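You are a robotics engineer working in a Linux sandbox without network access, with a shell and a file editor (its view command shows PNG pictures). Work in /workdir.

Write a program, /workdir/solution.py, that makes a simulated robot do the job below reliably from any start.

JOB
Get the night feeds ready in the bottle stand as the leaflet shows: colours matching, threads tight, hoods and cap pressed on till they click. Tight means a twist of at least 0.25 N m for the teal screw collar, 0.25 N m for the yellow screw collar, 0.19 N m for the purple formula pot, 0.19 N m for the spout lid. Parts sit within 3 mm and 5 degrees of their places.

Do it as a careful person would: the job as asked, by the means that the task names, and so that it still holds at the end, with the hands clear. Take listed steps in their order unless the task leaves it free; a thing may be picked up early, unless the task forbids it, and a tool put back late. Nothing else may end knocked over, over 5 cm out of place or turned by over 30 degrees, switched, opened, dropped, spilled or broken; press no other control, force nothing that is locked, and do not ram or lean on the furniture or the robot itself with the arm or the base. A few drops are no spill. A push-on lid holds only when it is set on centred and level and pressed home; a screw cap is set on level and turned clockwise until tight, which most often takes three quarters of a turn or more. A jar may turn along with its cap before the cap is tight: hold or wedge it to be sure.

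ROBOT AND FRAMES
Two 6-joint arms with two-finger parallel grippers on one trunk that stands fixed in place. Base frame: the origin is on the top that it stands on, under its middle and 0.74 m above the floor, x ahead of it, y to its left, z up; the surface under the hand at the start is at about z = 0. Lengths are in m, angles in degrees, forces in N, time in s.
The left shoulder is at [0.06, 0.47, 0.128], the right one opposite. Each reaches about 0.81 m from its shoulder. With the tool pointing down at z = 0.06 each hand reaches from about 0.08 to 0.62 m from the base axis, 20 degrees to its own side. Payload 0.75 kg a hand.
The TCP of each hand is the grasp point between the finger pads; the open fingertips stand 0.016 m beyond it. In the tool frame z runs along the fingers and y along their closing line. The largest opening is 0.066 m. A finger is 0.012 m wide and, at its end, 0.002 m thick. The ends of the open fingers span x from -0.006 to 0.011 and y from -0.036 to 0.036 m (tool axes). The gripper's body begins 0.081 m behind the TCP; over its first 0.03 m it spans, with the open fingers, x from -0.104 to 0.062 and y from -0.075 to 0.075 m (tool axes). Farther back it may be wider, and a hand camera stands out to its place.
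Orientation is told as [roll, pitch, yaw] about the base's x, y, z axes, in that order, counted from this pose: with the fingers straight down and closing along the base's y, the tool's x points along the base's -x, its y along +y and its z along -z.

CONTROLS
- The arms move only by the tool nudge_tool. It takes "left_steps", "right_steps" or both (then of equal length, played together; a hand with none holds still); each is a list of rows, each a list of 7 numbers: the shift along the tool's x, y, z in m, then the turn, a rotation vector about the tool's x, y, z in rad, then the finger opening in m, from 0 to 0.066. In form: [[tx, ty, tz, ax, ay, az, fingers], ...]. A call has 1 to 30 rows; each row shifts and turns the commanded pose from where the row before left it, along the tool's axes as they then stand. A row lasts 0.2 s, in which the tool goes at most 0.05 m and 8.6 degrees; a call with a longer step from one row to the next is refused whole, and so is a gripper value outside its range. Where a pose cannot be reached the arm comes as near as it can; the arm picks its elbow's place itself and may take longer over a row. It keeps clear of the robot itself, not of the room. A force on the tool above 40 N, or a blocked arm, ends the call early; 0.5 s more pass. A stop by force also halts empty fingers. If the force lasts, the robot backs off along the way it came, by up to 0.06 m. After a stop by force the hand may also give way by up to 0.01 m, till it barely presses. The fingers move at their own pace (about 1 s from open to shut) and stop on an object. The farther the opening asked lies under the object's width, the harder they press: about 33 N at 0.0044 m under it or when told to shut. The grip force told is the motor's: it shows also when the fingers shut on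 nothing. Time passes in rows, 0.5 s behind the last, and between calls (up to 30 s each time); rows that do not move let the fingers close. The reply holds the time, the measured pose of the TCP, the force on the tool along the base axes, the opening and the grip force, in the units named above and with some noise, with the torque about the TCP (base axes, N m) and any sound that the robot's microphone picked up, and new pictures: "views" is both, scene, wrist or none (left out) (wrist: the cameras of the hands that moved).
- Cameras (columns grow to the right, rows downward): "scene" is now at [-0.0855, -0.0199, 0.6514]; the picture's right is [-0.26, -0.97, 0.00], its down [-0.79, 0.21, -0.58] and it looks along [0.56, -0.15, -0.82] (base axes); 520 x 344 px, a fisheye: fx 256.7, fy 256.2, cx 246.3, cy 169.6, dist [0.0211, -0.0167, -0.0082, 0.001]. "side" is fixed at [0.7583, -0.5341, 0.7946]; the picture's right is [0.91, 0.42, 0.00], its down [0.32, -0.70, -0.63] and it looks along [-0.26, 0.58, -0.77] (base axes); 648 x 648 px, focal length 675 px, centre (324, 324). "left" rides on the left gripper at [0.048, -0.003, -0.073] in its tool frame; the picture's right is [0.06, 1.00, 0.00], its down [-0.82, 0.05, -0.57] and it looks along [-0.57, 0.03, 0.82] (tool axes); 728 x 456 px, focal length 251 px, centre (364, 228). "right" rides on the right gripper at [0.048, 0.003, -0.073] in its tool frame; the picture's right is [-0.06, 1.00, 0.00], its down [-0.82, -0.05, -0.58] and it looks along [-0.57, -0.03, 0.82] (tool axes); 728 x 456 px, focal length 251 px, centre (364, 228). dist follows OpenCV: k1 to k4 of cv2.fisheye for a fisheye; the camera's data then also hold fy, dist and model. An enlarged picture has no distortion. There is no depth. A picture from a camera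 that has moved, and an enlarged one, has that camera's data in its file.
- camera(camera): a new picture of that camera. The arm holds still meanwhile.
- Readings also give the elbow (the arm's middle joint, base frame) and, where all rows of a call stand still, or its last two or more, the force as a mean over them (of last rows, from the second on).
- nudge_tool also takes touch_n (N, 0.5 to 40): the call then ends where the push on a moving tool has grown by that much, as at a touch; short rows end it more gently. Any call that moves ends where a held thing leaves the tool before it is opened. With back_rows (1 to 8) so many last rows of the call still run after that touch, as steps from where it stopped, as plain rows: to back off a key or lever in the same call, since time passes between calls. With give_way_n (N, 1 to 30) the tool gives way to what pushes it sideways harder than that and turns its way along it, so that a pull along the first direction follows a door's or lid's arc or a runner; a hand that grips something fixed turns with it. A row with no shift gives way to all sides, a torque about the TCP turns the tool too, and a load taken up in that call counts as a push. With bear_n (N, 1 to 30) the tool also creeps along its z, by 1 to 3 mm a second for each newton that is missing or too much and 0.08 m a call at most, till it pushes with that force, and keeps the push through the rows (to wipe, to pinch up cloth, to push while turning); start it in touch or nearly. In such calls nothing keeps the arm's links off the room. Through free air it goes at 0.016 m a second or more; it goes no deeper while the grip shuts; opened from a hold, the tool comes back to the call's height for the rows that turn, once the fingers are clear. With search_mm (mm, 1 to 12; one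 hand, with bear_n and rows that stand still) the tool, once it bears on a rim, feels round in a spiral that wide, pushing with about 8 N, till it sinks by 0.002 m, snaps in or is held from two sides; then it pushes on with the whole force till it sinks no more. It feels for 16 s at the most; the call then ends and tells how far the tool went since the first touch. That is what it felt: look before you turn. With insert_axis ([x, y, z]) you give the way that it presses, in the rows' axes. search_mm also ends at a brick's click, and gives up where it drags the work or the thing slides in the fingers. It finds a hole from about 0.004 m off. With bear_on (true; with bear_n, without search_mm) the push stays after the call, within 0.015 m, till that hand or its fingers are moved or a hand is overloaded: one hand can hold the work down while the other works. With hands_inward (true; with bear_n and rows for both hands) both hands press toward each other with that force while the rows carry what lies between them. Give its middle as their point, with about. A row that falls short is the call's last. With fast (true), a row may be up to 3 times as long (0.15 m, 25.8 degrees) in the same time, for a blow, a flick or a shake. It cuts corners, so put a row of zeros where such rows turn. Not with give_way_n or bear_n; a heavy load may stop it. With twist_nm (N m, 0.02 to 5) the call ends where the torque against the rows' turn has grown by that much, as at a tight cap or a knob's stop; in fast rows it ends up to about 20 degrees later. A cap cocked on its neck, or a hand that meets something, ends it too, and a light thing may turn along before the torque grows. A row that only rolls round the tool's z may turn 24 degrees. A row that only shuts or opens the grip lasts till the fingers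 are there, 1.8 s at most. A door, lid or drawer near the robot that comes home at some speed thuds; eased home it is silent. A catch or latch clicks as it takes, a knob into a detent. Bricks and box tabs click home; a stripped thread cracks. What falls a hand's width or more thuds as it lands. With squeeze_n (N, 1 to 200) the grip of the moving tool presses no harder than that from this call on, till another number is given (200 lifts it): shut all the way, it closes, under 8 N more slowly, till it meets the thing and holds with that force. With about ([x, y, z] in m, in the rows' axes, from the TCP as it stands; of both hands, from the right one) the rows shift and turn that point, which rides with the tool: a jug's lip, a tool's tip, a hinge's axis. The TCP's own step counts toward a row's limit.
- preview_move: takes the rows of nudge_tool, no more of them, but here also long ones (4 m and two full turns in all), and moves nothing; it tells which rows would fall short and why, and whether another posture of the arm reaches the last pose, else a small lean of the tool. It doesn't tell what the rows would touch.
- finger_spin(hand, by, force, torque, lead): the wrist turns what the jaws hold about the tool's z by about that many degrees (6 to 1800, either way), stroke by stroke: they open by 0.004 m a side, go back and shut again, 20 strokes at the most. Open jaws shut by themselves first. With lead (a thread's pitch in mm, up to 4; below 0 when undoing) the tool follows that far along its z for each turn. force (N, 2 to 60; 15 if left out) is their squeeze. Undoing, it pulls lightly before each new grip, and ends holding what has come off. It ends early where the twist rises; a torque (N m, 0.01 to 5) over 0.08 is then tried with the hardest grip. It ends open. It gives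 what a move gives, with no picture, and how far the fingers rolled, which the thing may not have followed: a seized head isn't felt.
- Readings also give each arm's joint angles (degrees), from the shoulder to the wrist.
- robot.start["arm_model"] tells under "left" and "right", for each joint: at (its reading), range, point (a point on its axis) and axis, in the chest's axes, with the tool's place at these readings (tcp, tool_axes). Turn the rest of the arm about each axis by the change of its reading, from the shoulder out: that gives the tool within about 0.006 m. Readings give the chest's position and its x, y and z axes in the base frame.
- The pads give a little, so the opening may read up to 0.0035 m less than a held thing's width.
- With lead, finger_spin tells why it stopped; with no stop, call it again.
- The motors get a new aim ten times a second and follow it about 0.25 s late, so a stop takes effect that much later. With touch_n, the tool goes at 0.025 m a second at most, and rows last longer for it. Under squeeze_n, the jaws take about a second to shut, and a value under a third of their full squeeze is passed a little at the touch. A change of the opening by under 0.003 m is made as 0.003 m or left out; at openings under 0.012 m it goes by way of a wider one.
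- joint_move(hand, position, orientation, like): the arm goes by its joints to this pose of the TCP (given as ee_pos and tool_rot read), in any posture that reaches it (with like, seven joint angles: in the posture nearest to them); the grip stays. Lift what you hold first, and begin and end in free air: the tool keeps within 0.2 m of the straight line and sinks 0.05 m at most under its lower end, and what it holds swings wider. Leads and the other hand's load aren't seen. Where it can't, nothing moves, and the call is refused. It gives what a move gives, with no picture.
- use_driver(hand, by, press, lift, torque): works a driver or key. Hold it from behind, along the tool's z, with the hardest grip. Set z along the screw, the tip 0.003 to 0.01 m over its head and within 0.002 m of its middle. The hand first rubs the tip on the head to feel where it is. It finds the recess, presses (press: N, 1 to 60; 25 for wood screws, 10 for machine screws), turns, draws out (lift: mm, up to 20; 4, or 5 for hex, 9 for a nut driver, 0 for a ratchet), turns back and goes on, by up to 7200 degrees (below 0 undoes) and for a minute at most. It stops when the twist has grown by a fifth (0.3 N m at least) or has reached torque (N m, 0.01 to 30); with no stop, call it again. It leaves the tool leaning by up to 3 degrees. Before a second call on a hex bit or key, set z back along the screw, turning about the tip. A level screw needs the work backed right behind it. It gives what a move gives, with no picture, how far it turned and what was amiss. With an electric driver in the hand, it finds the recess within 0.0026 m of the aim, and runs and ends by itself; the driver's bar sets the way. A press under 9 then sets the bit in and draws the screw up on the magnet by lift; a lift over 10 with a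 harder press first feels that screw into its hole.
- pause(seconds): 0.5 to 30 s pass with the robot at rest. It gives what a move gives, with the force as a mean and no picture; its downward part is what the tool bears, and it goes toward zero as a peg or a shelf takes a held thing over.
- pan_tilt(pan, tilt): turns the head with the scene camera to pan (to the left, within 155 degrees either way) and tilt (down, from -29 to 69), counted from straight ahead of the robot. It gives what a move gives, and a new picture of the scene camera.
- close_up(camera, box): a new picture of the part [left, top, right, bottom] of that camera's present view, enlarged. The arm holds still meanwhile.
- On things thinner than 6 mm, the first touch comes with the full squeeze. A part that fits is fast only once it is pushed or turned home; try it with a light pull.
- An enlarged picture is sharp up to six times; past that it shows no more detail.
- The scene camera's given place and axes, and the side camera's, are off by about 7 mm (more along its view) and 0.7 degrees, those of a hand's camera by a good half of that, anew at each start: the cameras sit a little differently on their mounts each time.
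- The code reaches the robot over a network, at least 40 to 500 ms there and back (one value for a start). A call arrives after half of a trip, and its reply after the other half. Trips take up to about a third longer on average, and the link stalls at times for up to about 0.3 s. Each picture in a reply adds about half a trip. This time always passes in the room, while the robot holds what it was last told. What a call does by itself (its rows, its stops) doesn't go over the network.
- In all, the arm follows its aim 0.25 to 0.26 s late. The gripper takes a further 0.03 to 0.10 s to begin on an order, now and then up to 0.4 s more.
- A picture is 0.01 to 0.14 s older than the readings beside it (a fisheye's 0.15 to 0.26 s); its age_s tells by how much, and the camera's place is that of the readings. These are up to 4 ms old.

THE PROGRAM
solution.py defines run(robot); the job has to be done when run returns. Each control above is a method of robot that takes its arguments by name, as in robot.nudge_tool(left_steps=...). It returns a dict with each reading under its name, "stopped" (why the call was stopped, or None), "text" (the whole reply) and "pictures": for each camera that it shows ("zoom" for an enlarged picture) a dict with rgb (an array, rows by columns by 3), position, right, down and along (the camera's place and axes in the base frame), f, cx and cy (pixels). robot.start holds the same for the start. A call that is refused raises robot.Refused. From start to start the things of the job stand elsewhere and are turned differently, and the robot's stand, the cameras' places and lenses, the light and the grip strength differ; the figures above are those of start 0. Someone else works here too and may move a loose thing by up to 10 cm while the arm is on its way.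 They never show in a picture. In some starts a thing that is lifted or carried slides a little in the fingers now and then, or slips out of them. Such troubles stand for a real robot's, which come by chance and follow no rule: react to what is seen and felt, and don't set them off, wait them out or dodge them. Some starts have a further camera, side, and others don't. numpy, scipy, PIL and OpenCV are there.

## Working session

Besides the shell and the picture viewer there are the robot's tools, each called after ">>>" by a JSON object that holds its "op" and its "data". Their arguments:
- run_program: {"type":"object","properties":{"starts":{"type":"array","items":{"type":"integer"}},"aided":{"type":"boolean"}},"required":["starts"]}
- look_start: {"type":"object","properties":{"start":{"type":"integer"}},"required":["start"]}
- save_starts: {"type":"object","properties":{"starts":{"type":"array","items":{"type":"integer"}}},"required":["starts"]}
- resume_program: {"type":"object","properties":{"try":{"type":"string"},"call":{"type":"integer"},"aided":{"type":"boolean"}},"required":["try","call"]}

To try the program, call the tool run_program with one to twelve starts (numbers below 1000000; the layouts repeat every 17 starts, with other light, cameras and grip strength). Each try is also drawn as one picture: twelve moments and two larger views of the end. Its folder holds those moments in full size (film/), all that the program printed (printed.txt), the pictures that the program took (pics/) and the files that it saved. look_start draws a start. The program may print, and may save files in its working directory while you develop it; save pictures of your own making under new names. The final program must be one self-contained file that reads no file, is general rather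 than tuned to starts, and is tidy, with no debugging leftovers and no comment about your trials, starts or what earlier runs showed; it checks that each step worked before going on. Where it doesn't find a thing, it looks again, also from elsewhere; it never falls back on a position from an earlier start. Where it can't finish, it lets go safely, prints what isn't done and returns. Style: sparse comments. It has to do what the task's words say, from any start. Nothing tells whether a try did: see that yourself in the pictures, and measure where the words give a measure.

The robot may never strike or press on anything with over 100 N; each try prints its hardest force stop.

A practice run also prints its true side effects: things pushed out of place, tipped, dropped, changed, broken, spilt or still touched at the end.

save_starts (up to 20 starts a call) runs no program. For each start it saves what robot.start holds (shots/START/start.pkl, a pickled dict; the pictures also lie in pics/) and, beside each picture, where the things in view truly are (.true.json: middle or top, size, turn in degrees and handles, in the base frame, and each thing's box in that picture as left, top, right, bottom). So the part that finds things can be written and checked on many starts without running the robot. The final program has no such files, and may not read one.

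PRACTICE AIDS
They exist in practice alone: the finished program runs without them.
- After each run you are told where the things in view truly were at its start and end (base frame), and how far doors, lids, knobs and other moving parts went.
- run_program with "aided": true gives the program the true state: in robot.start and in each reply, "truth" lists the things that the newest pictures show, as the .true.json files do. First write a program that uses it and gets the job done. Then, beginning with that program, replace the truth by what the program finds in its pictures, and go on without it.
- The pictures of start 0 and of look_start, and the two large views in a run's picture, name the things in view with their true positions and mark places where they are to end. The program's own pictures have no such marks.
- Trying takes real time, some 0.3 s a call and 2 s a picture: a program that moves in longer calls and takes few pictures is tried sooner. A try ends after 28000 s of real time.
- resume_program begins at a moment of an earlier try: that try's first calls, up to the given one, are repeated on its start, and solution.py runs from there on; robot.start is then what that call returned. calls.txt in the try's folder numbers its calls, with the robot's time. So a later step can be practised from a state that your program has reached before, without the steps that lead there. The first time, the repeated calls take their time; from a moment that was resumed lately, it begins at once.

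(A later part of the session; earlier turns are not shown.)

```bash
cd /workdir && cat src/e_arm.py src/f_plan.py
```

```text
# ---------------------------------------------------------------- the robot

OPEN = 0.066
STIFFNESS = np.array([43, 265, 227, 10.4, 37.1, 10.4])
FRICTION = DEG * np.array([0.28, 0, 0.4, 0.12, 0.08, 0.25])
NOTICED = DEG * np.array([0.03, 0.04, 0.06, 0.1, 0.08, 0.15])
WANDER = np.r_[[0.7 * MM] * 3, [0.15 * DEG] * 3]


class Setback(Exception):
    """A step did not work out; it may when it is tried afresh."""


def hand_spheres(gap):
    """Centres and radii in the tool frame."""
    d = np.array([1.5, 5, 10, 17, 26, 38, 52, 68, 85])
    r = np.minimum(1 + 0.21 * d, 11.5)
    half = np.minimum(5 + 0.35 * d, 29) - r
    rows = [np.c_[2.5 + k * half, side * (gap / MM / 2 + 0.11 * np.minimum(d, 60) + r), 16 - d, r]
            for side in (-1, 1) for k in (-1, 0, 1)]
    rows += [[x, y, -92, 16] for x in (-8, 8) for y in range(-62, 63, 31)]
    rows += [[x, y, z, 17] for x, z in ((-91, -100), (-72, -112)) for y in (-9, 9)]
    rows += [[53, 0, -82, 13], [32, 0, -92, 12], [-45, 0, -120, 22],
             [-7, 0, -122, 33], [0, 0, -160, 34], [0, 0, -200, 38]]
    return MM * np.vstack(rows)


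class Head:
    def __init__(self, robot, world):
        self.robot, self.balance = robot, 1.0
        self.at = world.allot([6 * MM] * 3 + [0.7 * DEG] * 3)
        self.swell = world.allot([0.2], -0.3)
        self.whole = None

    def view(self, x, told):
        error = x[..., self.at]
        return pose(rot(error[..., 3:]) @ told[:3, :3], told[:3, 3] + error[..., :3])

    def zoom(self, point, half_angle):
        if self.whole is None:
            self.whole = Picture(self.robot.pan_tilt(pan=0, tilt=45)["pictures"]["scene"], self)
        whole = self.whole
        ray = unit(apply(inv(whole.told), np.array([point]))[0])
        half = whole.f * half_angle
        centre = whole.centre + whole.f * math.acos(ray[2]) * unit(ray[:2])
        centre = np.clip(centre, half, whole.size - half)
        box = [int(v) for v in np.r_[centre - half, centre + half]]
        return self.robot.close_up(camera="scene", box=box)["pictures"]["zoom"]

    def survey(self):
        shots = [self.zoom([0.5, y, 0.03], 13 * DEG) for y in (0.04, 0.35, -0.27)]
        if np.isscalar(self.balance):
            self.balance = white_balance([Picture(shot, self) for shot in shots])
        return [Picture(shot, self) for shot in shots]


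class Arm:
    """q holds the joint angles as the motors read them; the world's state makes them true."""

    def __init__(self, robot, world, hand):
        self.robot, self.world, self.hand = robot, world, hand
        self.sign = 1 if hand == "left" else -1
        self.shoulder = np.array([0.06, 0.47 * self.sign, 0.128])
        self.at = world.allot(np.r_[DEG * np.array([2, 2, 2, 4, 2, 2]), 0.5, 0.5, 1.0,
                                    [4 * MM] * 3, 0.4 * DEG, 0.4 * DEG, 0,
                                    [0.5 * MM] * 3, [0.3 * DEG] * 3, WANDER])
        world.x[self.at[7]] = 1.0
        self.swell = world.allot([0.2], -0.3)
        self.balance, self.held, self.grasp, self.other = 1.0, None, None, None
        self.q = ik(self.reading(robot.start))
        told = Picture(robot.start["pictures"][hand], self).told
        self.nominal = self.mount = inv(moved(self.reading(robot.start), self.shoulder)) @ told
        self.aim = fk(self.q - droop(self.q))
        self.opening, self.gap, self.outlooks = OPEN, robot.start[hand + "_finger_gap"], 0
        self.side, self.trim, self.clicked, self.laden = np.zeros(6, int), np.zeros((3, 6)), False, False

    def reading(self, reply):
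        R = Rotation.from_euler("xyz", reply[self.hand + "_tool_rot"], degrees=True).as_matrix()
        return pose(R @ R_DOWN, reply[self.hand + "_ee_pos"] - self.shoulder)

    def bend(self, x, q):
        c = x[..., self.at]
        return c[..., :6] + droop(q) * (c[..., 6:9] @ np.eye(6)[[1, 2, 4]])

    def ends(self, x):
        c = x[..., self.at]
        return moved(motion(c[..., 9:15]), self.shoulder), motion(c[..., 15:21] + c[..., 21:27])

    def place(self, x, q=None):
        q = self.q if q is None else q
        base, tip = self.ends(x)
        return base @ fk(q + self.bend(x, q)) @ tip

    def states(self):
        return self.at

    def view(self, x, told):
        return self.place(x) @ self.mount

    def tool(self, q=None):
        return self.place(self.world.x, q)

    def solve(self, T):
        base, tip = self.ends(self.world.x)
        real = ik(inv(base) @ T @ inv(tip))
        q = real - self.bend(self.world.x, real)
        q = real - self.bend(self.world.x, q)
        return np.where(real[..., 2:3] > ELBOW_BEND + 6 * DEG, q, real)

    def spheres(self, q, gap, laden=False):
        hand = hand_spheres(gap)
        for part, T in self.world.tower(self.held) if laden else []:
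            skin = apply(self.held.T @ T, part.shape.skin)
            hand = np.vstack([hand, np.c_[skin, np.zeros(len(skin))]])
        elbow, wrist, _, _ = chain(q)
        forearm = [elbow + share * (wrist - elbow) for share in (0, 0.2, 0.4, 0.55, 0.7, 0.85)]
        links = self.shoulder + np.stack([0.6 * elbow] + forearm, 1)
        radii = np.r_[hand[:, 3], MM * np.array([45, 60, 50, 40, 36, 36, 36])]
        return np.concatenate([apply(self.tool(q), hand[:, :3]), links], 1), radii

    def cover(self, picture):
        centres, radii = self.spheres(self.q[None], self.gap)
        picture.cover_spheres(apply(inv(picture.view(self.world.x)), centres[0]), radii)

    def arrive(self, q):
        self.world.fade(self.at[21:], WANDER, math.exp(-np.abs(q - self.q).sum() / (60 * DEG)))
        self.q = q

    def read(self, reply):
        self.arrive(ik(self.reading(reply)))
        self.gap, self.reply = reply[self.hand + "_finger_gap"], reply
        self.clicked |= any(sound in str(reply.get("heard")) for sound in ("snap", "click"))
        return reply

    def shoot(self, data=None):
        picture = Picture(data or self.robot.camera(camera=self.hand)["pictures"][self.hand], self)
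        picture.cover_fingers(self.mount, self.gap)
        self.arrive(ik(moved(picture.told @ inv(self.nominal), -self.shoulder)))
        self.other.cover(picture)
        return picture

    def look(self):
        picture = self.shoot()
        self.world.observe(picture)
        return picture

    def calibrate(self):
        """Finds the camera's mount and colour cast; True if the fingers showed well enough."""
        data = self.robot.camera(camera=self.hand)["pictures"][self.hand]
        self.balance = self.balance * white_balance([self.shoot(data)])
        self.mount, support = find_mount(self.shoot(data), self.nominal, self.gap)
        self.world.observe(self.shoot(data))
        return support > 0.55

    def rows(self, joints):
        """Rows that take the commanded pose to that of these joint angles."""
        start, change = self.aim, offset(inv(self.aim) @ fk(joints))
        count = math.ceil(max(norm(change[:3]) / 0.045, norm(change[3:]) / (8 * DEG), 1))
        rows = []
        for i in range(1, count + 1):
            aim = start @ motion(change * i / count)
            rows.append(offset(inv(self.aim) @ aim).tolist() + [self.opening])
            self.aim = aim
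        return rows

    def send(self, rows, **options):
        """A stop resets the commanded poses, which are then only roughly known."""
        for i in range(0, len(rows), 30):
            try:
                reply = self.read(self.robot.nudge_tool(**{self.hand + "_steps": rows[i:i + 30]}, **options))
            except self.robot.Refused as refusal:
                self.aim = fk(self.q - droop(self.q))
                raise Setback(f"a move of the {self.hand} arm was refused") from refusal
            if reply["stopped"]:
                for arm in (self, self.other):
                    arm.read(reply)
                    arm.aim = fk(arm.q - 0.6 * droop(arm.q))
                if "left the tool" in reply["stopped"] and self.held:
                    self.lose()
                raise Setback(f"the {self.hand} arm {reply['stopped'].split(';')[0]}")
        return reply

    def lose(self):
        thing, self.held = self.held, None
        self.world.detach(thing, 4 * MM)
        thing.missed = True

    def aim_for(self, q, wrench=None):
        """The command that makes the soft, sticky joints rest at q and push with the wrench."""
        sag = droop(q)
        stick = FRICTION + [0, 0.6 * sag[1], 0, 0, 0, 0]
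        aim = q - sag + self.side * stick + self.trim[self.side, np.arange(6)]
        return aim if wrench is None else aim + jacobian(q).T @ wrench / STIFFNESS

    def follow(self, path, speed, rest=2, wrench=None, **options):
        """Moves through joint angles, easing in and out."""
        path = np.vstack([self.q, path])
        miles = mileage(path)
        count = math.ceil(miles[-1] / (0.2 * speed) + 0.5)
        shares = np.arange(1, count + 1) / count
        marks = miles[-1] * (shares - 0.12 * np.sin(2 * math.pi * shares))
        rows, anchor = [], self.q
        for q in np.stack([np.interp(marks, miles, angles) for angles in path.T], 1):
            asked = np.abs(q - anchor) > NOTICED
            self.side = np.where(asked, np.sign(q - anchor), self.side).astype(int)
            anchor = np.where(asked, q, anchor)
            rows += self.rows(self.aim_for(q, wrench))
        return self.send(rows + [[0, 0, 0, 0, 0, 0, self.opening]] * rest, **options)

    def line(self, T):
        start = self.tool()
        count = math.ceil(norm(offset(inv(start) @ T) * [1, 1, 1, 0.2, 0.2, 0.2]) / 0.01 + 0.01)
        return self.solve(blend(start, T, np.arange(1, count + 1) / count))

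    def glide(self, T, speed=0.04, **options):
        """Goes straight through free air, and learns from where the joints come to rest."""
        path, start = self.line(T), self.q
        reply = self.follow(path, speed, **options)
        miss = np.clip(path[-1] - self.q, -0.4 * DEG, 0.4 * DEG)
        slid = self.side * (self.q - start) > 0.4 * DEG
        self.trim[self.side, np.arange(6)] += [0.5, 0.5, 0.5, 0.3, 0.2, 0.3] * miss * slid
        self.trim *= 0.95
        return reply

    def arc(self, T, point, start, end, pitch=0.0):
        """Joint angles for the pose T as it swings about the upright through the point."""
        angles = np.linspace(start, end, 2 + int(abs(end - start) / (3 * DEG)))[1:]
        turns = pose(rot_about(2, angles), point + UP * pitch * angles[:, None] / math.tau)
        return self.solve(turns @ moved(T, -point))

    def twist(self, point):
        """The torque on the tool about the upright through the point."""
        force, torque = self.reply[self.hand + "_ft_force"], self.reply[self.hand + "_wrist_torque"]
        return torque[2] + np.cross(self.tool()[:3, 3] - point, force)[2]

    def miss(self, T, point, slack):
        """Shift and turn that take the tool to T, at a point of the base frame, in units of slack."""
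        change = T @ inv(self.tool())
        return np.r_[apply(change, point[None])[0] - point, offset(change)[3:]] / slack

    def trim_to(self, T, point, slack):
        """A small correction, which leaves the sticky big joints alone where the wrist can do it."""
        J, miss = jacobian(self.q), self.miss(T, point, slack)
        J[:3] += np.cross(J[3:].T, point - self.tool()[:3, 3]).T
        J, options = J / slack[:, None], []
        for free in itertools.product((0, 1), (0, 1), (0, 1), (1,), (1,), (1,)):
            A = J * free
            step = np.linalg.solve(A.T @ A + np.eye(6) / (4 * DEG) ** 2, A.T @ miss)
            effort = np.where(step * self.side > 0, 0.5, 1.5) @ (np.array(free) * [0.5, 1, 1, 0, 0, 0])
            options.append((((miss - A @ step) ** 2).sum() + effort, step))
        step = min(options, key=lambda option: option[0])[1]
        self.side[step == 0] = 0
        goal = self.q + step
        self.follow([goal], 0.03)
        stuck = (goal - self.q) * step > 0.6 * step ** 2
        self.trim[self.side, np.arange(6)] += [0.7, 0.7, 0.7, 0, 0, 0] * np.clip(step, -0.3 * DEG, 0.3 * DEG) * stuck

    def resync(self):
        """A joint move to where the arm is: it resets the commanded pose, which drifts with use."""
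        T = fk(self.q - droop(self.q))
        rpy = Rotation.from_matrix(T[:3, :3] @ R_DOWN).as_euler("xyz", degrees=True)
        try:
            self.read(self.robot.joint_move(
                hand=self.hand, position=(T[:3, 3] + self.shoulder).tolist(), orientation=rpy.tolist(),
                like=np.insert(self.q * MIRROR[self.hand] / DEG, 2, 0).tolist()))
        except self.robot.Refused:
            return
        self.aim, self.side = T, np.zeros(6, int)

    def grip(self, opening, **options):
        self.opening = opening
        return self.send([[0, 0, 0, 0, 0, 0, opening]], **options)

    def posture(self, x, y, z, azimuth, tilt):
        """Joint angles for a pose given for the left arm and mirrored for the right."""
        T = pose(lean(self.sign * azimuth * DEG, tilt * DEG), (x, self.sign * y, z))
        return ik(moved(T, -self.shoulder))


# ---------------------------------------------------------------- planning

FINGERTIP = MM * np.array([2.5, 0, 16])
BACK_OFF = 0.06
SPIN_STEP = 7.5 * DEG
SPINS = np.arange(48) * SPIN_STEP

# For each kind: how low the fingertips reach on it (mm), its width there (mm), and the least and
# greatest angle between the fingers and its axis.
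HOLDS = {
    "bottle": [(89, 40, 0, 80), (58, 54, 20, 80), (36, 54, 50, 130)],
    "vent": [(72.5, 23, 0, 80), (40, 7.6, 50, 130)],
    "teat": [(4.5, 30.8, 0, 75), (2, 30.8, 80, 120)],
    "collar": [(3, 55.4, 0, 70), (1, 55.4, 80, 180)],
    "hood": [(18, 56, 0, 70), (14, 56, 80, 180)],
    "base pot": [(22, 54, 0, 70)],
    "top pot": [(34, 54, 0, 70), (18, 54, 50, 70)],
    "lid": [(9.5, 54, 0, 70), (31.5, 20.8, 0, 50), (8, 54, 80, 180)],
    "cap": [(5, 28, 0, 70), (3, 28, 80, 180)],
}


class Grasp:
    """T is the tool's pose in the frame of the thing."""

    def __init__(self, low, width, angle, flipped):
        self.width, self.angle = width, angle
        self.opening = min(width + 20 * MM, OPEN)
        R, s = lean(0, angle) @ rot_about(2, math.pi * flipped), math.sin(angle)
        self.T = pose(R, np.array([8 * MM * s, 0, low + 4.7 * MM * s]) - R @ FINGERTIP)
        self.merit = -abs(angle / DEG - 35) / 15 - 2 * flipped - (width > 0.05)


class Poke(Grasp):
    """Shut fingers whose lower tip is at this height on the thing's axis."""

    def __init__(self, height, angle):
        super().__init__(0, 0, angle, 0)
        self.T, self.opening = moved(self.T, UP * height - apply(self.T, FINGER_OUTLINE[2:3])[0]), 0.0


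class Planner:
    def __init__(self, world, arms):
        self.world, self.arms = world, arms
        self.whim, self.dice = 0.0, np.random.default_rng(0)

    def grasps(self, thing):
        """Holds on the thing or on what is screwed to it, where nothing wider is in the way."""
        tower, found = self.world.tower(thing), []
        for part, T in tower:
            if part is thing or part.fast and part.kind in ("collar", "top pot", "lid"):
                for low, width, least, most in HOLDS[part.kind]:
                    low, width = low * MM + T[2, 3], width * MM
                    if all(2 * other.shape.radius_at(low + up * MM - U[2, 3]) < width + MM
                           for other, U in tower if other is not part for up in range(0, 26, 2)):
                        angles = [a for a in range(least, most + 1, 5) if a <= 80 or a % 10 == 0]
                        found += [Grasp(low, width, a * DEG, flipped) for a in angles for flipped in (0, 1)]
        return found

    def clearance(self, arm, q, gap, but=(), close=(), laden=False, alone=False):
        """For each row of q the distance from everything, up to 4 cm. Things named close may be
        grazed. Room is left for the leaflet on its easel and for clutter beyond the trays."""
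        centres, radii = arm.spheres(q, gap, laden)
        x, y, z = np.moveaxis(centres, -1, 0)
        things = [(thing, self.world.where(thing)) for thing in self.world.known()]
        middle = np.mean([T[1, 3] for thing, T in things if thing.kind == "ring"] or [0.0])
        leaflet = np.max([0.89 * (x - 0.293 - 0.11 * np.abs(y) + 0.51 * z), z - 0.27,
                          np.abs(y - 0.025) - 0.285], 0)
        clutter = np.maximum(z - 0.065, 0.47 - np.abs(y - middle))
        floor = z - np.where(radii < 4 * MM, TRAY_FLOOR - 4 * MM, 6 * MM)
        room = np.minimum(np.min([leaflet, clutter, floor], 0) - radii, 0.04)
        for thing, T in things:
            if thing not in but and thing.root().holder is not arm:
                points = apply(inv(T), centres)
                near = norm(points - thing.shape.middle) < thing.shape.bound + radii + 0.04
                distance = thing.shape.distance(points[near]) - radii[np.nonzero(near)[1]]
                room[near] = np.minimum(room[near], distance + 8 * MM * (thing in close))
        if alone:
            return room.min(1)
        return np.minimum(room.min(1), self.apart((centres, radii), arm.other, arm.other.q, arm.other.gap) - 5 * MM)

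    def apart(self, spheres, arm, q, gap):
        """For each pose of the spheres their distance from an arm."""
        (centres, radii), (theirs, sizes) = spheres, arm.spheres(q[None], gap)
        distance = np.full(centres.shape[:2], 0.1)
        near = norm(centres - theirs[0].mean(0)) < 0.45
        distance[near] = (cdist(centres[near], theirs[0]) - sizes).min(1) - radii[np.nonzero(near)[1]]
        return distance.min(1)

    def table(self, arm, thing, T, grasps, rise):
        """How good each grasp is at each spin, for the thing at T and raised; -inf where unfit.
        After a setback some whim is added, so that the next attempt differs."""
        tower, close = [part for part, _ in self.world.tower(thing)], self.world.column(T)
        merit = np.full((len(grasps), len(SPINS)), -np.inf)
        for row, grasp in zip(merit, grasps):
            tools = spun(T, SPINS) @ grasp.T
            q = arm.solve(np.stack([tools, along(tools, -BACK_OFF / 2), along(tools, -BACK_OFF)]
                                   + [moved(tools, UP * rise * share) for share in (0.5, 1) if rise]))
            slack = leeway(q).min(0)
            fit = np.nonzero((slack > 0) & (np.abs(q - q[0]).max((0, 2)) < 60 * DEG))[0]
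            if len(fit):
                room = self.clearance(arm, q[:, fit].reshape(-1, 6), grasp.opening, tower, close, alone=True)
                room = room.reshape(len(q), -1).min(0) / MM
                ease = (np.minimum(slack[fit] / DEG, 16) / 3 - np.abs(q[0, fit, 3:]).sum(1) / (90 * DEG)
                        - 8 * np.abs(tools[fit, 2, 1]))
                row[fit] = np.where(room > 1, 4 * np.log(np.clip(room, 1, 14)) + ease, -np.inf)
        return merit + self.whim * self.dice.normal(size=(len(grasps), 1))

    def pairing(self, jar, jar_pose, cap, cap_pose):
        """The best way for one hand to hold the jar while the other swings the cap round: a merit,
        arm, grasp and spin for either hand, and the angle of the swing."""
        holds = [Grasp(low * MM, width * MM, angle * DEG, 0) for low, width, _, _ in HOLDS[jar.kind]
                 if width == 54 and low < jar.shape.height / MM - 18 for angle in (50, 60, 70, 80)]
        low, width, _, _ = HOLDS[cap.kind][0]
        turns = [Grasp(low * MM, width * MM, angle * DEG, 0) for angle in range(20, 51, 5)]
        best = (-np.inf, None, None, 0)
        for holder, turner in (self.arms, self.arms[::-1]):
            holding, turning = self.table(holder, jar, jar_pose, holds, 0), self.table(turner, cap, cap_pose, turns, 0)
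            hands = [turner.spheres(turner.solve(spun(cap_pose, SPINS[row > 0]) @ grasp.T), OPEN)
                     for grasp, row in zip(turns, turning)]
            for i, j in zip(*np.unravel_index(np.argsort(-holding, None)[:24], holding.shape)):
                if holding[i, j] < 5:
                    break
                q = holder.solve(spun(jar_pose, SPINS[j]) @ holds[i].T)
                for grasp, row, hand in zip(turns, turning.copy(), hands):
                    row[row > 0] = np.minimum(row[row > 0], self.apart(hand, holder, q, OPEN) / MM - 6)
                    worst = row
                    for steps in range(1, 17):
                        worst = np.minimum(worst, np.roll(row, steps))
                        merit = min(worst.max(), 12) + 0.5 * holding[i, j] + 6 * math.log(steps) + grasp.merit
                        if worst.max() > 4 and steps > 3 and merit > best[0]:
                            best = (merit, (holder, holds[i], SPINS[j]), (turner, grasp, SPINS[worst.argmax()]),
                                    steps * SPIN_STEP)
        return best

    def stretch(self, a, b, level):
        """Joint angles from a to b; with level, the tool takes the shortest turn."""
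        shares = np.linspace(0, 1, 2 + int(mileage(np.array([a, b]))[-1] / 0.015))
        if not level:
            return a + shares[:, None] * (b - a)
        A, B = [pose(rot_about(2, -q[0])) @ fk(q) for q in (a, b)]
        return ik(pose(rot_about(2, a[0] + shares * (b[0] - a[0]))) @ blend(A, B, shares))

    def route(self, arm, goal, gap, margin):
        """A clear path to these joint angles, or None. Pots and loose towers stay upright on it."""
        thing, ends = arm.held, np.array([arm.q, goal])
        laden = thing is not None
        upright = laden and ("pot" in thing.kind or len(self.world.tower(thing)) > 1)
        most_tilt = tilt_of(arm.tool(ends) @ thing.T).max() + 10 * DEG if upright else None
        end_room = np.minimum(self.clearance(arm, ends, gap, laden=laden), margin) - 2 * MM
        end_slack = min(leeway(ends).min(), 0) - 6 * DEG

        def fits(q):
            tools = arm.tool(q)
            far = norm(tools[:, None, :3, 3] - arm.tool(ends)[:, :3, 3])
            needed = np.minimum((end_room + 7 * margin * far).min(1), margin)
            good = (leeway(q) > end_slack) & (self.clearance(arm, q, gap, laden=laden) > needed)
            return good & (tilt_of(tools @ thing.T) < most_tilt) if upright else good

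        def link(a, b):
            for level in (True, False):
                path = self.stretch(a, b, level)
                if np.abs(np.diff(path, axis=0)).max() < 14 * DEG and fits(path).all():
                    return path
            return None

        def detours(q):
            T, waist = fk(q), rot_about(2, q[0])
            shifts = [waist @ [-back, aside, up] for up in (0.03, 0.07, 0.13, 0.2) for back in (0, 0.06, 0.14)
                      for aside in (0, -0.08, 0.08)]
            shifts += [-back * T[:3, 2] + UP * up for back in (0.04, 0.09) for up in (0, 0.05)]
            turned = [pose(rot_about(2, turn) @ T[:3, :3], T[:3, 3]) for turn in (0, -0.7, 0.7)]
            q = ik(np.array([moved(V, shift) for V in turned for shift in shifts]))
            return q[(leeway(q) > 0) & fits(q)]

        direct = link(*ends)
        if direct is not None:
            return direct
        nodes = np.vstack([ends, detours(arm.q), detours(goal)])
        tips, links = fk(nodes)[:, :3, 3], {}
        cost = np.maximum(cdist(tips, tips), 0.2 * cdist(nodes, nodes, "chebyshev")) + 0.04
        while len(links) < 700:
            total, before = dijkstra(cost, indices=0, return_predecessors=True)
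            if total[1] == np.inf:
                break
            legs = [(before[1], 1)]
            while legs[0][0]:
                legs.insert(0, (before[legs[0][0]], legs[0][0]))
            for i, j in legs:
                if (i, j) not in links:
                    links[i, j] = link(nodes[i], nodes[j])
                cost[i, j] = np.inf if links[i, j] is None else 0.7 * cost[i, j]
            if all(links[leg] is not None for leg in legs):
                return np.vstack([links[leg] for leg in legs])
        return None
```

```bash
cd /workdir && cat src/g_hands.py
```

```text
# ---------------------------------------------------------------- handling

SQUEEZE = {"teat": 3, "vent": 15}
HARDEST = 200
BENCH = np.array([0.39, 0.01, 0.0])

# Left arm poses (x, y, z, azimuth, tilt) from which its camera overlooks its half of the table.
HOME = (0.36, 0.55, 0.28, 15, 10)
LOOKOUTS = [(0.37, 0.34, 0.22, -22, 0), (0.45, 0.20, 0.24, -50, 30), (0.44, 0.10, 0.26, -70, 25),
            (0.52, 0.32, 0.22, -10, 20)]


class Hands:
    def __init__(self, robot, world):
        self.world, self.head = world, Head(robot, world)
        self.arms = [Arm(robot, world, hand) for hand in ("left", "right")]
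        self.arms[0].other, self.arms[1].other = self.arms[::-1]
        self.planner = Planner(world, self.arms)

    def travel(self, arm, q):
        arm.resync()
        gap = arm.gap if arm.held else max(arm.gap, arm.opening)
        for margin in (0.022, 0.013, 0.006):
            path = self.planner.route(arm, q, gap, margin)
            if path is not None:
                return arm.follow(path, 0.11 if arm.held else 0.16)
        raise Setback(f"the {arm.hand} arm has no clear way")

    def park(self, arm):
        if np.abs(arm.q - arm.posture(*HOME)).max() > 5 * DEG:
            self.travel(arm, arm.posture(*HOME))

    def watch(self, thing):
        """A look from the head, which sees what a hand hides from its own camera."""
        picture = Picture(self.head.zoom(self.world.where(thing)[:3, 3], 13 * DEG), self.head)
        for arm in self.arms:
            arm.cover(picture)
        self.world.observe(picture)

    def survey(self):
        pictures = self.head.survey()
        self.world.find(pictures)
        for picture in pictures:
            self.world.map_table(picture)

    def look_round(self, wanted):
        """Looks from the head, and then from the hands while they are uncalibrated or a wanted thing is astray."""
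        for arm in self.arms:
            self.park(arm)
        self.survey()
        for arm in self.arms[::-1]:
            for lookout in LOOKOUTS:
                if arm.outlooks < 2 or set(wanted) & set(self.world.astray()):
                    self.travel(arm, arm.posture(*lookout))
                    arm.outlooks += arm.outlooks > 0 or arm.calibrate()
                    self.world.find([arm.shoot()])
            self.park(arm)

    @staticmethod
    def settle(arm, T, point, across, up, tries=4):
        """Brings the tool to T, so that the point is right within these distances."""
        slack = np.array([across, across, up, 1.5 * DEG, 1.5 * DEG, 4 * DEG])
        carried = apply(inv(arm.tool()), point[None])
        for _ in range(tries):
            point = apply(arm.tool(), carried)[0]
            if norm(arm.miss(T, point, slack)) < 1.2:
                break
            arm.trim_to(T, point, 0.6 * slack)

    def rise_for(self, thing, T):
        """How far a thing at T must go up to be clear of what it sits in or on."""
        tower = [part for part, _ in self.world.tower(thing)]
        tops = [self.world.where(t)[2, 3] + t.shape.height for t in self.world.column(T) if t not in tower]
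        return max(max(tops, default=0) - T[2, 3] + 0.012, 0.03)

    def in_sight(self, thing):
        return any(part.seen for part, _ in self.world.tower(thing.root()))

    def miss(self, thing, picture):
        thing.root().missed = True
        self.world.find([picture])
        raise Setback(f"the {thing.name} is not where it was")

    def approach(self, arm, thing, grasp, spin):
        """Puts the open fingers round the thing."""
        def target():
            return spun(self.world.where(thing), spin) @ grasp.T

        arm.opening, arm.grasp = grasp.opening, grasp
        self.travel(arm, arm.solve(along(target(), -BACK_OFF)))
        picture = arm.look()
        if not self.in_sight(thing):
            self.miss(thing, picture)
        arm.glide(along(target(), -0.5 * BACK_OFF), 0.06)
        picture = arm.look()
        if not self.in_sight(thing) and thing.missed:
            self.miss(thing, picture)
        self.settle(arm, along(target(), -0.5 * BACK_OFF), arm.tool()[:3, 3], 2.5 * MM, 4 * MM, 2)
        arm.glide(target())
        arm.look()
        self.settle(arm, target(), arm.tool()[:3, 3], 1.5 * MM, 1.3 * MM)

    @staticmethod
    def close_on(arm, thing, force):
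        width = arm.grasp.width
        arm.grip(0.0 if force == HARDEST else max(width - 9 * MM, 0), squeeze_n=force)
        if not max(width - 6 * MM, width / 2) < arm.gap < width + 3 * MM:
            raise Setback(f"the fingers did not close on the {thing.name}")

    def off_centre(self, arm, thing):
        """How far the thing's axis lies from the middle between the fingers, in the tool frame."""
        T = inv(arm.tool()) @ self.world.where(thing)
        return (T[:3, 3] + T[:3, 2] * ((FINGERTIP - T[:3, 3]) @ T[:3, 2])) * [0, 1, 0]

    def take(self, arm, thing, force):
        self.close_on(arm, thing, force)
        T = moved(inv(arm.tool()) @ self.world.where(thing), -self.off_centre(arm, thing))
        self.world.put(thing, T, 0, arm)
        self.world.loosen(thing, 0.5 * MM, 0.5 * MM, DEG)
        arm.held, arm.laden, thing.seat = thing, False, None

    def pick(self, arm, thing, grasp, spin):
        rise = self.rise_for(thing, self.world.where(thing))
        self.approach(arm, thing, grasp, spin)
        self.take(arm, thing, SQUEEZE.get(thing.kind, 25))
        arm.glide(moved(arm.tool(), UP * rise), 0.05)
        arm.laden = True
        self.check_hold(arm)

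    def check_hold(self, arm):
        """Sees that the thing is still in the fingers, and how far it has slid in them."""
        thing = arm.held
        self.world.loosen(thing, 0.3 * MM, 0.3 * MM, 0.7 * DEG)
        picture = arm.look()
        if arm.gap < max(arm.grasp.width - 7 * MM, arm.grasp.width / 2):
            arm.lose()
            raise Setback(f"the {thing.name} slipped out")
        if not self.in_sight(thing):
            self.world.loosen(thing, 3 * MM, 4 * MM, 8 * DEG)
            self.world.observe(picture)

    def bring(self, arm, goal):
        """The tool's pose that has the held thing at the goal, turned as little as can be."""
        return spun_like(goal, self.world.where(arm.held)) @ inv(arm.held.T)

    def let_go(self, arm):
        thing, arm.held = arm.held, None
        self.world.detach(thing, 1.5 * MM)
        arm.grip(arm.grasp.opening)

    def withdraw(self, arm, thing):
        """Backs off with the open fingers clear of the thing, which a touch would drag along."""
        arm.look()
        centred = arm.tool() @ pose(p=np.clip(self.off_centre(arm, thing), -6 * MM, 6 * MM))
        self.settle(arm, centred, arm.tool()[:3, 3], (arm.gap - arm.grasp.width) / 5, 5 * MM, 2)
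        arm.glide(along(centred, -BACK_OFF), 0.06)
        arm.look()

    def lower(self, arm, spin, place):
        """Carries the held thing over its place, a seat or a pose on the table, and sets it down."""
        thing, world = arm.held, self.world
        seated = isinstance(place, Thing)

        def goal(height=0.0):
            return moved(self.goal(thing, place), UP * height)

        def settle(height, across, up, tries=4):
            self.settle(arm, self.bring(arm, goal(height)), world.where(thing)[:3, 3], across, up, tries)

        def off():
            """How far the thing is above its place, and how far beside it."""
            shift = (world.where(thing) - goal())[:3, 3]
            return np.array([shift[2], seated * norm(shift[:2])])

        rise = self.rise_for(thing, goal())
        tool = spun(goal(rise), spin) @ arm.grasp.T
        self.travel(arm, arm.solve(spun_like(goal(rise), tool @ thing.T) @ inv(thing.T)))
        self.check_hold(arm)
        if seated and place.root().missed and not any(other.seen for other in world.column(goal())
                                                      if not other.gripped()):
            raise Setback(f"the {place.name} is not where it was")
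        settle(rise, 2.5 * MM, 3 * MM)
        rim = seated * (thing.touch - thing.rest)
        for _ in range(5):
            arm.glide(self.bring(arm, goal(rim + 5 * MM)))
            self.check_hold(arm)
            if seated:
                self.watch(thing)
            settle(rim + 5 * MM, 0.8 * MM, 2.5 * MM, 6)
            for depth in [rim - 5 * MM] * (rim > 9 * MM) + [-2 * MM]:
                arm.glide(self.bring(arm, goal(depth)), 0.025)
                if off()[0] > depth + 2.5 * MM:
                    break
            before = math.inf
            while True:
                if seated and place.kind != "ring":
                    world.loosen(place.root(), 0.7 * MM, 0, 0.1 * DEG)
                self.check_hold(arm)
                above, beside = off()
                if above < 3 * MM and above + beside < (3 if before == math.inf else 4.5) * MM:
                    return
                if above > before - 2 * MM:
                    break
                before, down = above, self.bring(arm, goal(max(above - 8 * MM, 0)))
                arm.follow([arm.solve(down)], 0.025, wrench=np.r_[-3 * UP, 0, 0, 0])
        raise Setback(f"the {thing.name} does not go down")

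    def goal(self, thing, place):
        return along(self.world.where(place), thing.rest) if isinstance(place, Thing) else place

    def free_spots(self, thing, near):
        """Places on the bare table, those that are roomy and near first."""
        spots = np.mgrid[0.36:0.441:0.02, -0.3:0.301:0.02, 0:1].reshape(3, -1).T
        disc = np.mgrid[-0.05:0.051:0.005, -0.05:0.051:0.005, 0:1].reshape(3, -1).T
        disc = disc[norm(disc) < (thing.shape.bound if thing.kind == "vent" else thing.shape.radius) + 8 * MM]
        bare = self.world.bare(spots[:, None] + disc).mean(1)
        others = np.array([self.world.where(t)[:3, 3] for t in self.world.known() if t.root() is not thing])
        room = np.minimum(cdist(spots[:, :2], others[:, :2]).min(1), 0.13)
        return spots[np.argsort(5 * norm(spots - near) - 2 * bare - 10 * room)]

    def stops(self, thing, side):
        """Poses for setting the thing down: first where both arms reach, then more to one side."""
        for near in (BENCH, BENCH + [0, math.copysign(0.2, side), 0]):
            spot = self.free_spots(thing, near)[0] - UP * TRAY_FLOOR
            yield [moved(rest, spot - [1, 1, 0] * (rest[:3, :3] @ thing.shape.middle))
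                   for rest in thing.rests(False)[thing.kind == "vent"::2]]

    def plan(self, thing, place):
        """The first leg on the way to the place: merit, arm, grasp, spins, and where it ends."""
        grasps, T = self.planner.grasps(thing), self.world.where(thing)

        def tables(T):
            return [self.planner.table(arm, thing, T, grasps, self.rise_for(thing, T)) for arm in self.arms]

        def legs(firsts, lasts):
            for arm, first, last in zip(self.arms, firsts, lasts):
                merit = np.minimum(first.max(1), last.max(1)) + 0.3 * (first.max(1) + last.max(1))
                merit += [grasp.merit for grasp in grasps]
                i = merit.argmax()
                yield merit[i], arm, grasps[i], SPINS[first[i].argmax()], SPINS[last[i].argmax()]

        picks, places = tables(T), tables(self.goal(thing, place))
        plans = [leg + (place,) for leg in legs(picks, places)]
        for rests in self.stops(thing, T[1, 3]):
            for rest in rests if max(plan[0] for plan in plans) < 11 else []:
                stops = tables(rest)
                onward = max(leg[0] for leg in legs(stops, places))
                plans += [(0.8 * min(leg[0], onward) + 0.1 * (leg[0] + onward) - 4,) + leg[1:] + (rest,)
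                          for leg in legs(picks, stops)]
        return max(plans, key=lambda plan: plan[0])

    def set_down(self, arm, spin, place):
        thing = arm.held
        self.lower(arm, spin, place)
        self.let_go(arm)
        self.withdraw(arm, thing)

    def carry(self, thing, place):
        """Takes the thing to its place, by way of the table if need be."""
        for _ in range(4):
            merit, arm, grasp, first, last, end = self.plan(thing, place)
            if merit == -np.inf:
                raise Setback(f"the {thing.name} cannot be gripped where it lies")
            self.park(arm.other)
            self.pick(arm, thing, grasp, first)
            self.set_down(arm, last, end)
            if end is place:
                return
        raise Setback(f"the {thing.name} cannot be brought to its place")

    def seat(self, thing, seat):
        self.carry(thing, seat)
        self.sitting = inv(self.world.where(seat)) @ self.world.where(thing)
        if max(part.seen for part, _ in self.world.tower(thing)) < 0.6 or not self.world.sits(thing, seat):
            thing.missed = True
            self.world.loosen(thing, 2 * MM, 2 * MM, 4 * DEG)
            raise Setback(f"the {thing.name} does not sit on the {seat.name}")
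        self.world.attach(thing, seat)

    def bench(self, jar, cap):
        """A place on the table where one hand can hold the jar while the other turns the cap."""
        def merit(spot):
            return self.planner.pairing(jar, pose(p=spot), cap, pose(p=spot + UP * cap.rest))[0]

        return pose(p=max(self.free_spots(jar, BENCH)[:6], key=merit))

    def wind(self, arm, holder, cap, swing, twist):
        """One stroke, in steps after which both hands feel the twist: its angle and the most felt."""
        start, axis = arm.tool(), self.world.where(cap)[:3, 3]
        angle, felt, strained = 0.0, 0.0, 0
        while angle < swing - DEG and felt < twist and strained < 5:
            step = min(15 * DEG if felt < 0.17 and cap.turned + angle < 670 * DEG else 4 * DEG, swing - angle)
            holder.read(arm.follow(arm.arc(start, axis, -angle, -angle - step, PITCH), 0.1, rest=1,
                                   wrench=np.r_[-4 * UP, 0, 0, 0]))
            now = min(arm.twist(axis), -holder.twist(axis))
            angle, felt, strained = angle + step, max(felt, now), strained + (now > 0.2)
        arm.follow([arm.q], 0.03)
        return -offset(arm.tool() @ inv(start))[5], felt

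    def screw(self, cap, jar, tight):
        """One hand holds the jar; the other turns the cap, stroke by stroke, till it is tight."""
        world, twist = self.world, tight + 0.13
        _, holding, turning, swing = self.planner.pairing(jar, world.where(jar), cap, world.where(cap))
        if holding is None:
            raise Setback(f"there is no room to turn the {cap.name}")
        (holder, *hold), (arm, grasp, spin) = holding, turning
        heading = spun_like(pose(), spun(world.where(cap), spin))

        def target():
            return moved(heading, world.where(cap)[:3, 3]) @ grasp.T

        self.park(arm)
        self.approach(holder, jar, *hold)
        self.take(holder, jar, HARDEST)
        holder.follow([holder.q], 0.03, wrench=np.r_[-3 * UP, 0, 0, 0])
        holder.look()
        self.approach(arm, cap, grasp, spin)
        cap.turned %= 1200 * DEG
        while True:
            self.close_on(arm, cap, HARDEST)
            turned, felt = self.wind(arm, holder, cap, swing, twist)
            holder.read(arm.grip(OPEN))
            cap.turned += turned
            cap.T = pose(p=UP * max(cap.T[2, 3] - PITCH * turned / math.tau, cap.home))
            world.loosen(cap, 0, 0.7 * MM, 0)
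            if felt >= twist or cap.turned > 1200 * DEG:
                break
            holder.read(arm.follow(arm.arc(target(), world.where(cap)[:3, 3], -turned, 0), 0.14))
            arm.look()
            self.settle(arm, target(), arm.tool()[:3, 3], 1.8 * MM, 1.6 * MM, 3)
        self.withdraw(arm, cap)
        self.let_go(holder)
        self.withdraw(holder, jar)
        if felt < twist or cap.T[2, 3] > cap.home + 2 * MM:
            raise Setback(f"the {cap.name} does not screw home")
        for part, _ in world.tower(jar)[1:]:
            part.fast = True

    def press(self, cap):
        """Presses a cap down with the shut fingers, harder and harder, till it clicks."""
        pokes = [Poke(cap.shape.height + 5 * MM, angle * DEG) for angle in range(20, 56, 5)]
        merits = np.array([self.planner.table(arm, cap, self.world.where(cap), pokes, 0) for arm in self.arms])
        merits += np.array([poke.merit for poke in pokes])[:, None]
        if merits.max() == -np.inf:
            raise Setback(f"there is no room to press the {cap.name}")
        i, j, k = np.unravel_index(merits.argmax(), merits.shape)
        arm, cap.fast = self.arms[i], any(arm.clicked for arm in self.arms)
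        if cap.fast:
            return
        self.park(arm.other)
        self.approach(arm, cap, pokes[j], SPINS[k])
        over = spun(self.world.where(cap), SPINS[k]) @ pokes[j].T
        for force in (4, 10, 16, 22, 28, 33):
            if not arm.clicked:
                arm.follow(arm.line(moved(over, -UP * 6 * MM)), 0.02, rest=3, wrench=np.r_[-force * UP, 0, 0, 0])
        cap.fast = arm.clicked
        arm.follow([arm.q], 0.03)
        arm.glide(moved(over, UP * 0.02))
        self.world.loosen(cap, 0, MM, 0)
        arm.look()
        if not cap.fast:
            raise Setback(f"the {cap.name} does not click")

    def back_away(self, arm):
        """Takes the hand, with what it holds, the clearest short way out of where it is."""
        T, gap = arm.tool(), max(arm.gap, arm.opening)
        ways = [arm.line(moved(T, BACK_OFF * unit(up * UP - back * T[:3, 2])))
                for back, up in ([(0, 1)] if arm.held else [(1, 0), (1, 0.5), (0, 1)])]
        ways = [way for way in ways if leeway(way).min() > -6 * DEG]
        if ways and self.planner.clearance(arm, arm.q[None], gap, laden=bool(arm.held))[0] < 0.025:
            arm.follow(max(ways, key=lambda way: self.planner.clearance(arm, way, gap).mean()), 0.04)

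    def free_hands(self):
        """Leaves both hands empty: what one holds in the air is first set down on the table."""
        for arm in sorted(self.arms, key=lambda arm: arm.held is not None):
            thing = arm.held
            if thing and arm.laden:
                self.back_away(arm)
                options = [(self.planner.table(arm, thing, rest, [arm.grasp], 0.03)[0], rest)
                           for rests in self.stops(thing, arm.sign) for rest in rests]
                merits, rest = max(options, key=lambda option: option[0].max())
                self.lower(arm, SPINS[merits.argmax()], rest)
            if thing:
                self.let_go(arm)
                self.withdraw(arm, thing)
            elif arm.grasp and arm.gap < arm.grasp.opening - 3 * MM:
                arm.grip(arm.grasp.opening)
            self.back_away(arm)

    def abandon(self, arm):
        """The last resort: straight down with the held thing till it touches, and the fingers open."""
        if arm.held:
            with suppress(Setback):
                arm.glide(moved(arm.tool(), -UP * self.world.where(arm.held)[2, 3]), 0.025, touch_n=8)
        with suppress(Setback):
            if arm.held:
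                self.let_go(arm)
            self.back_away(arm)
```

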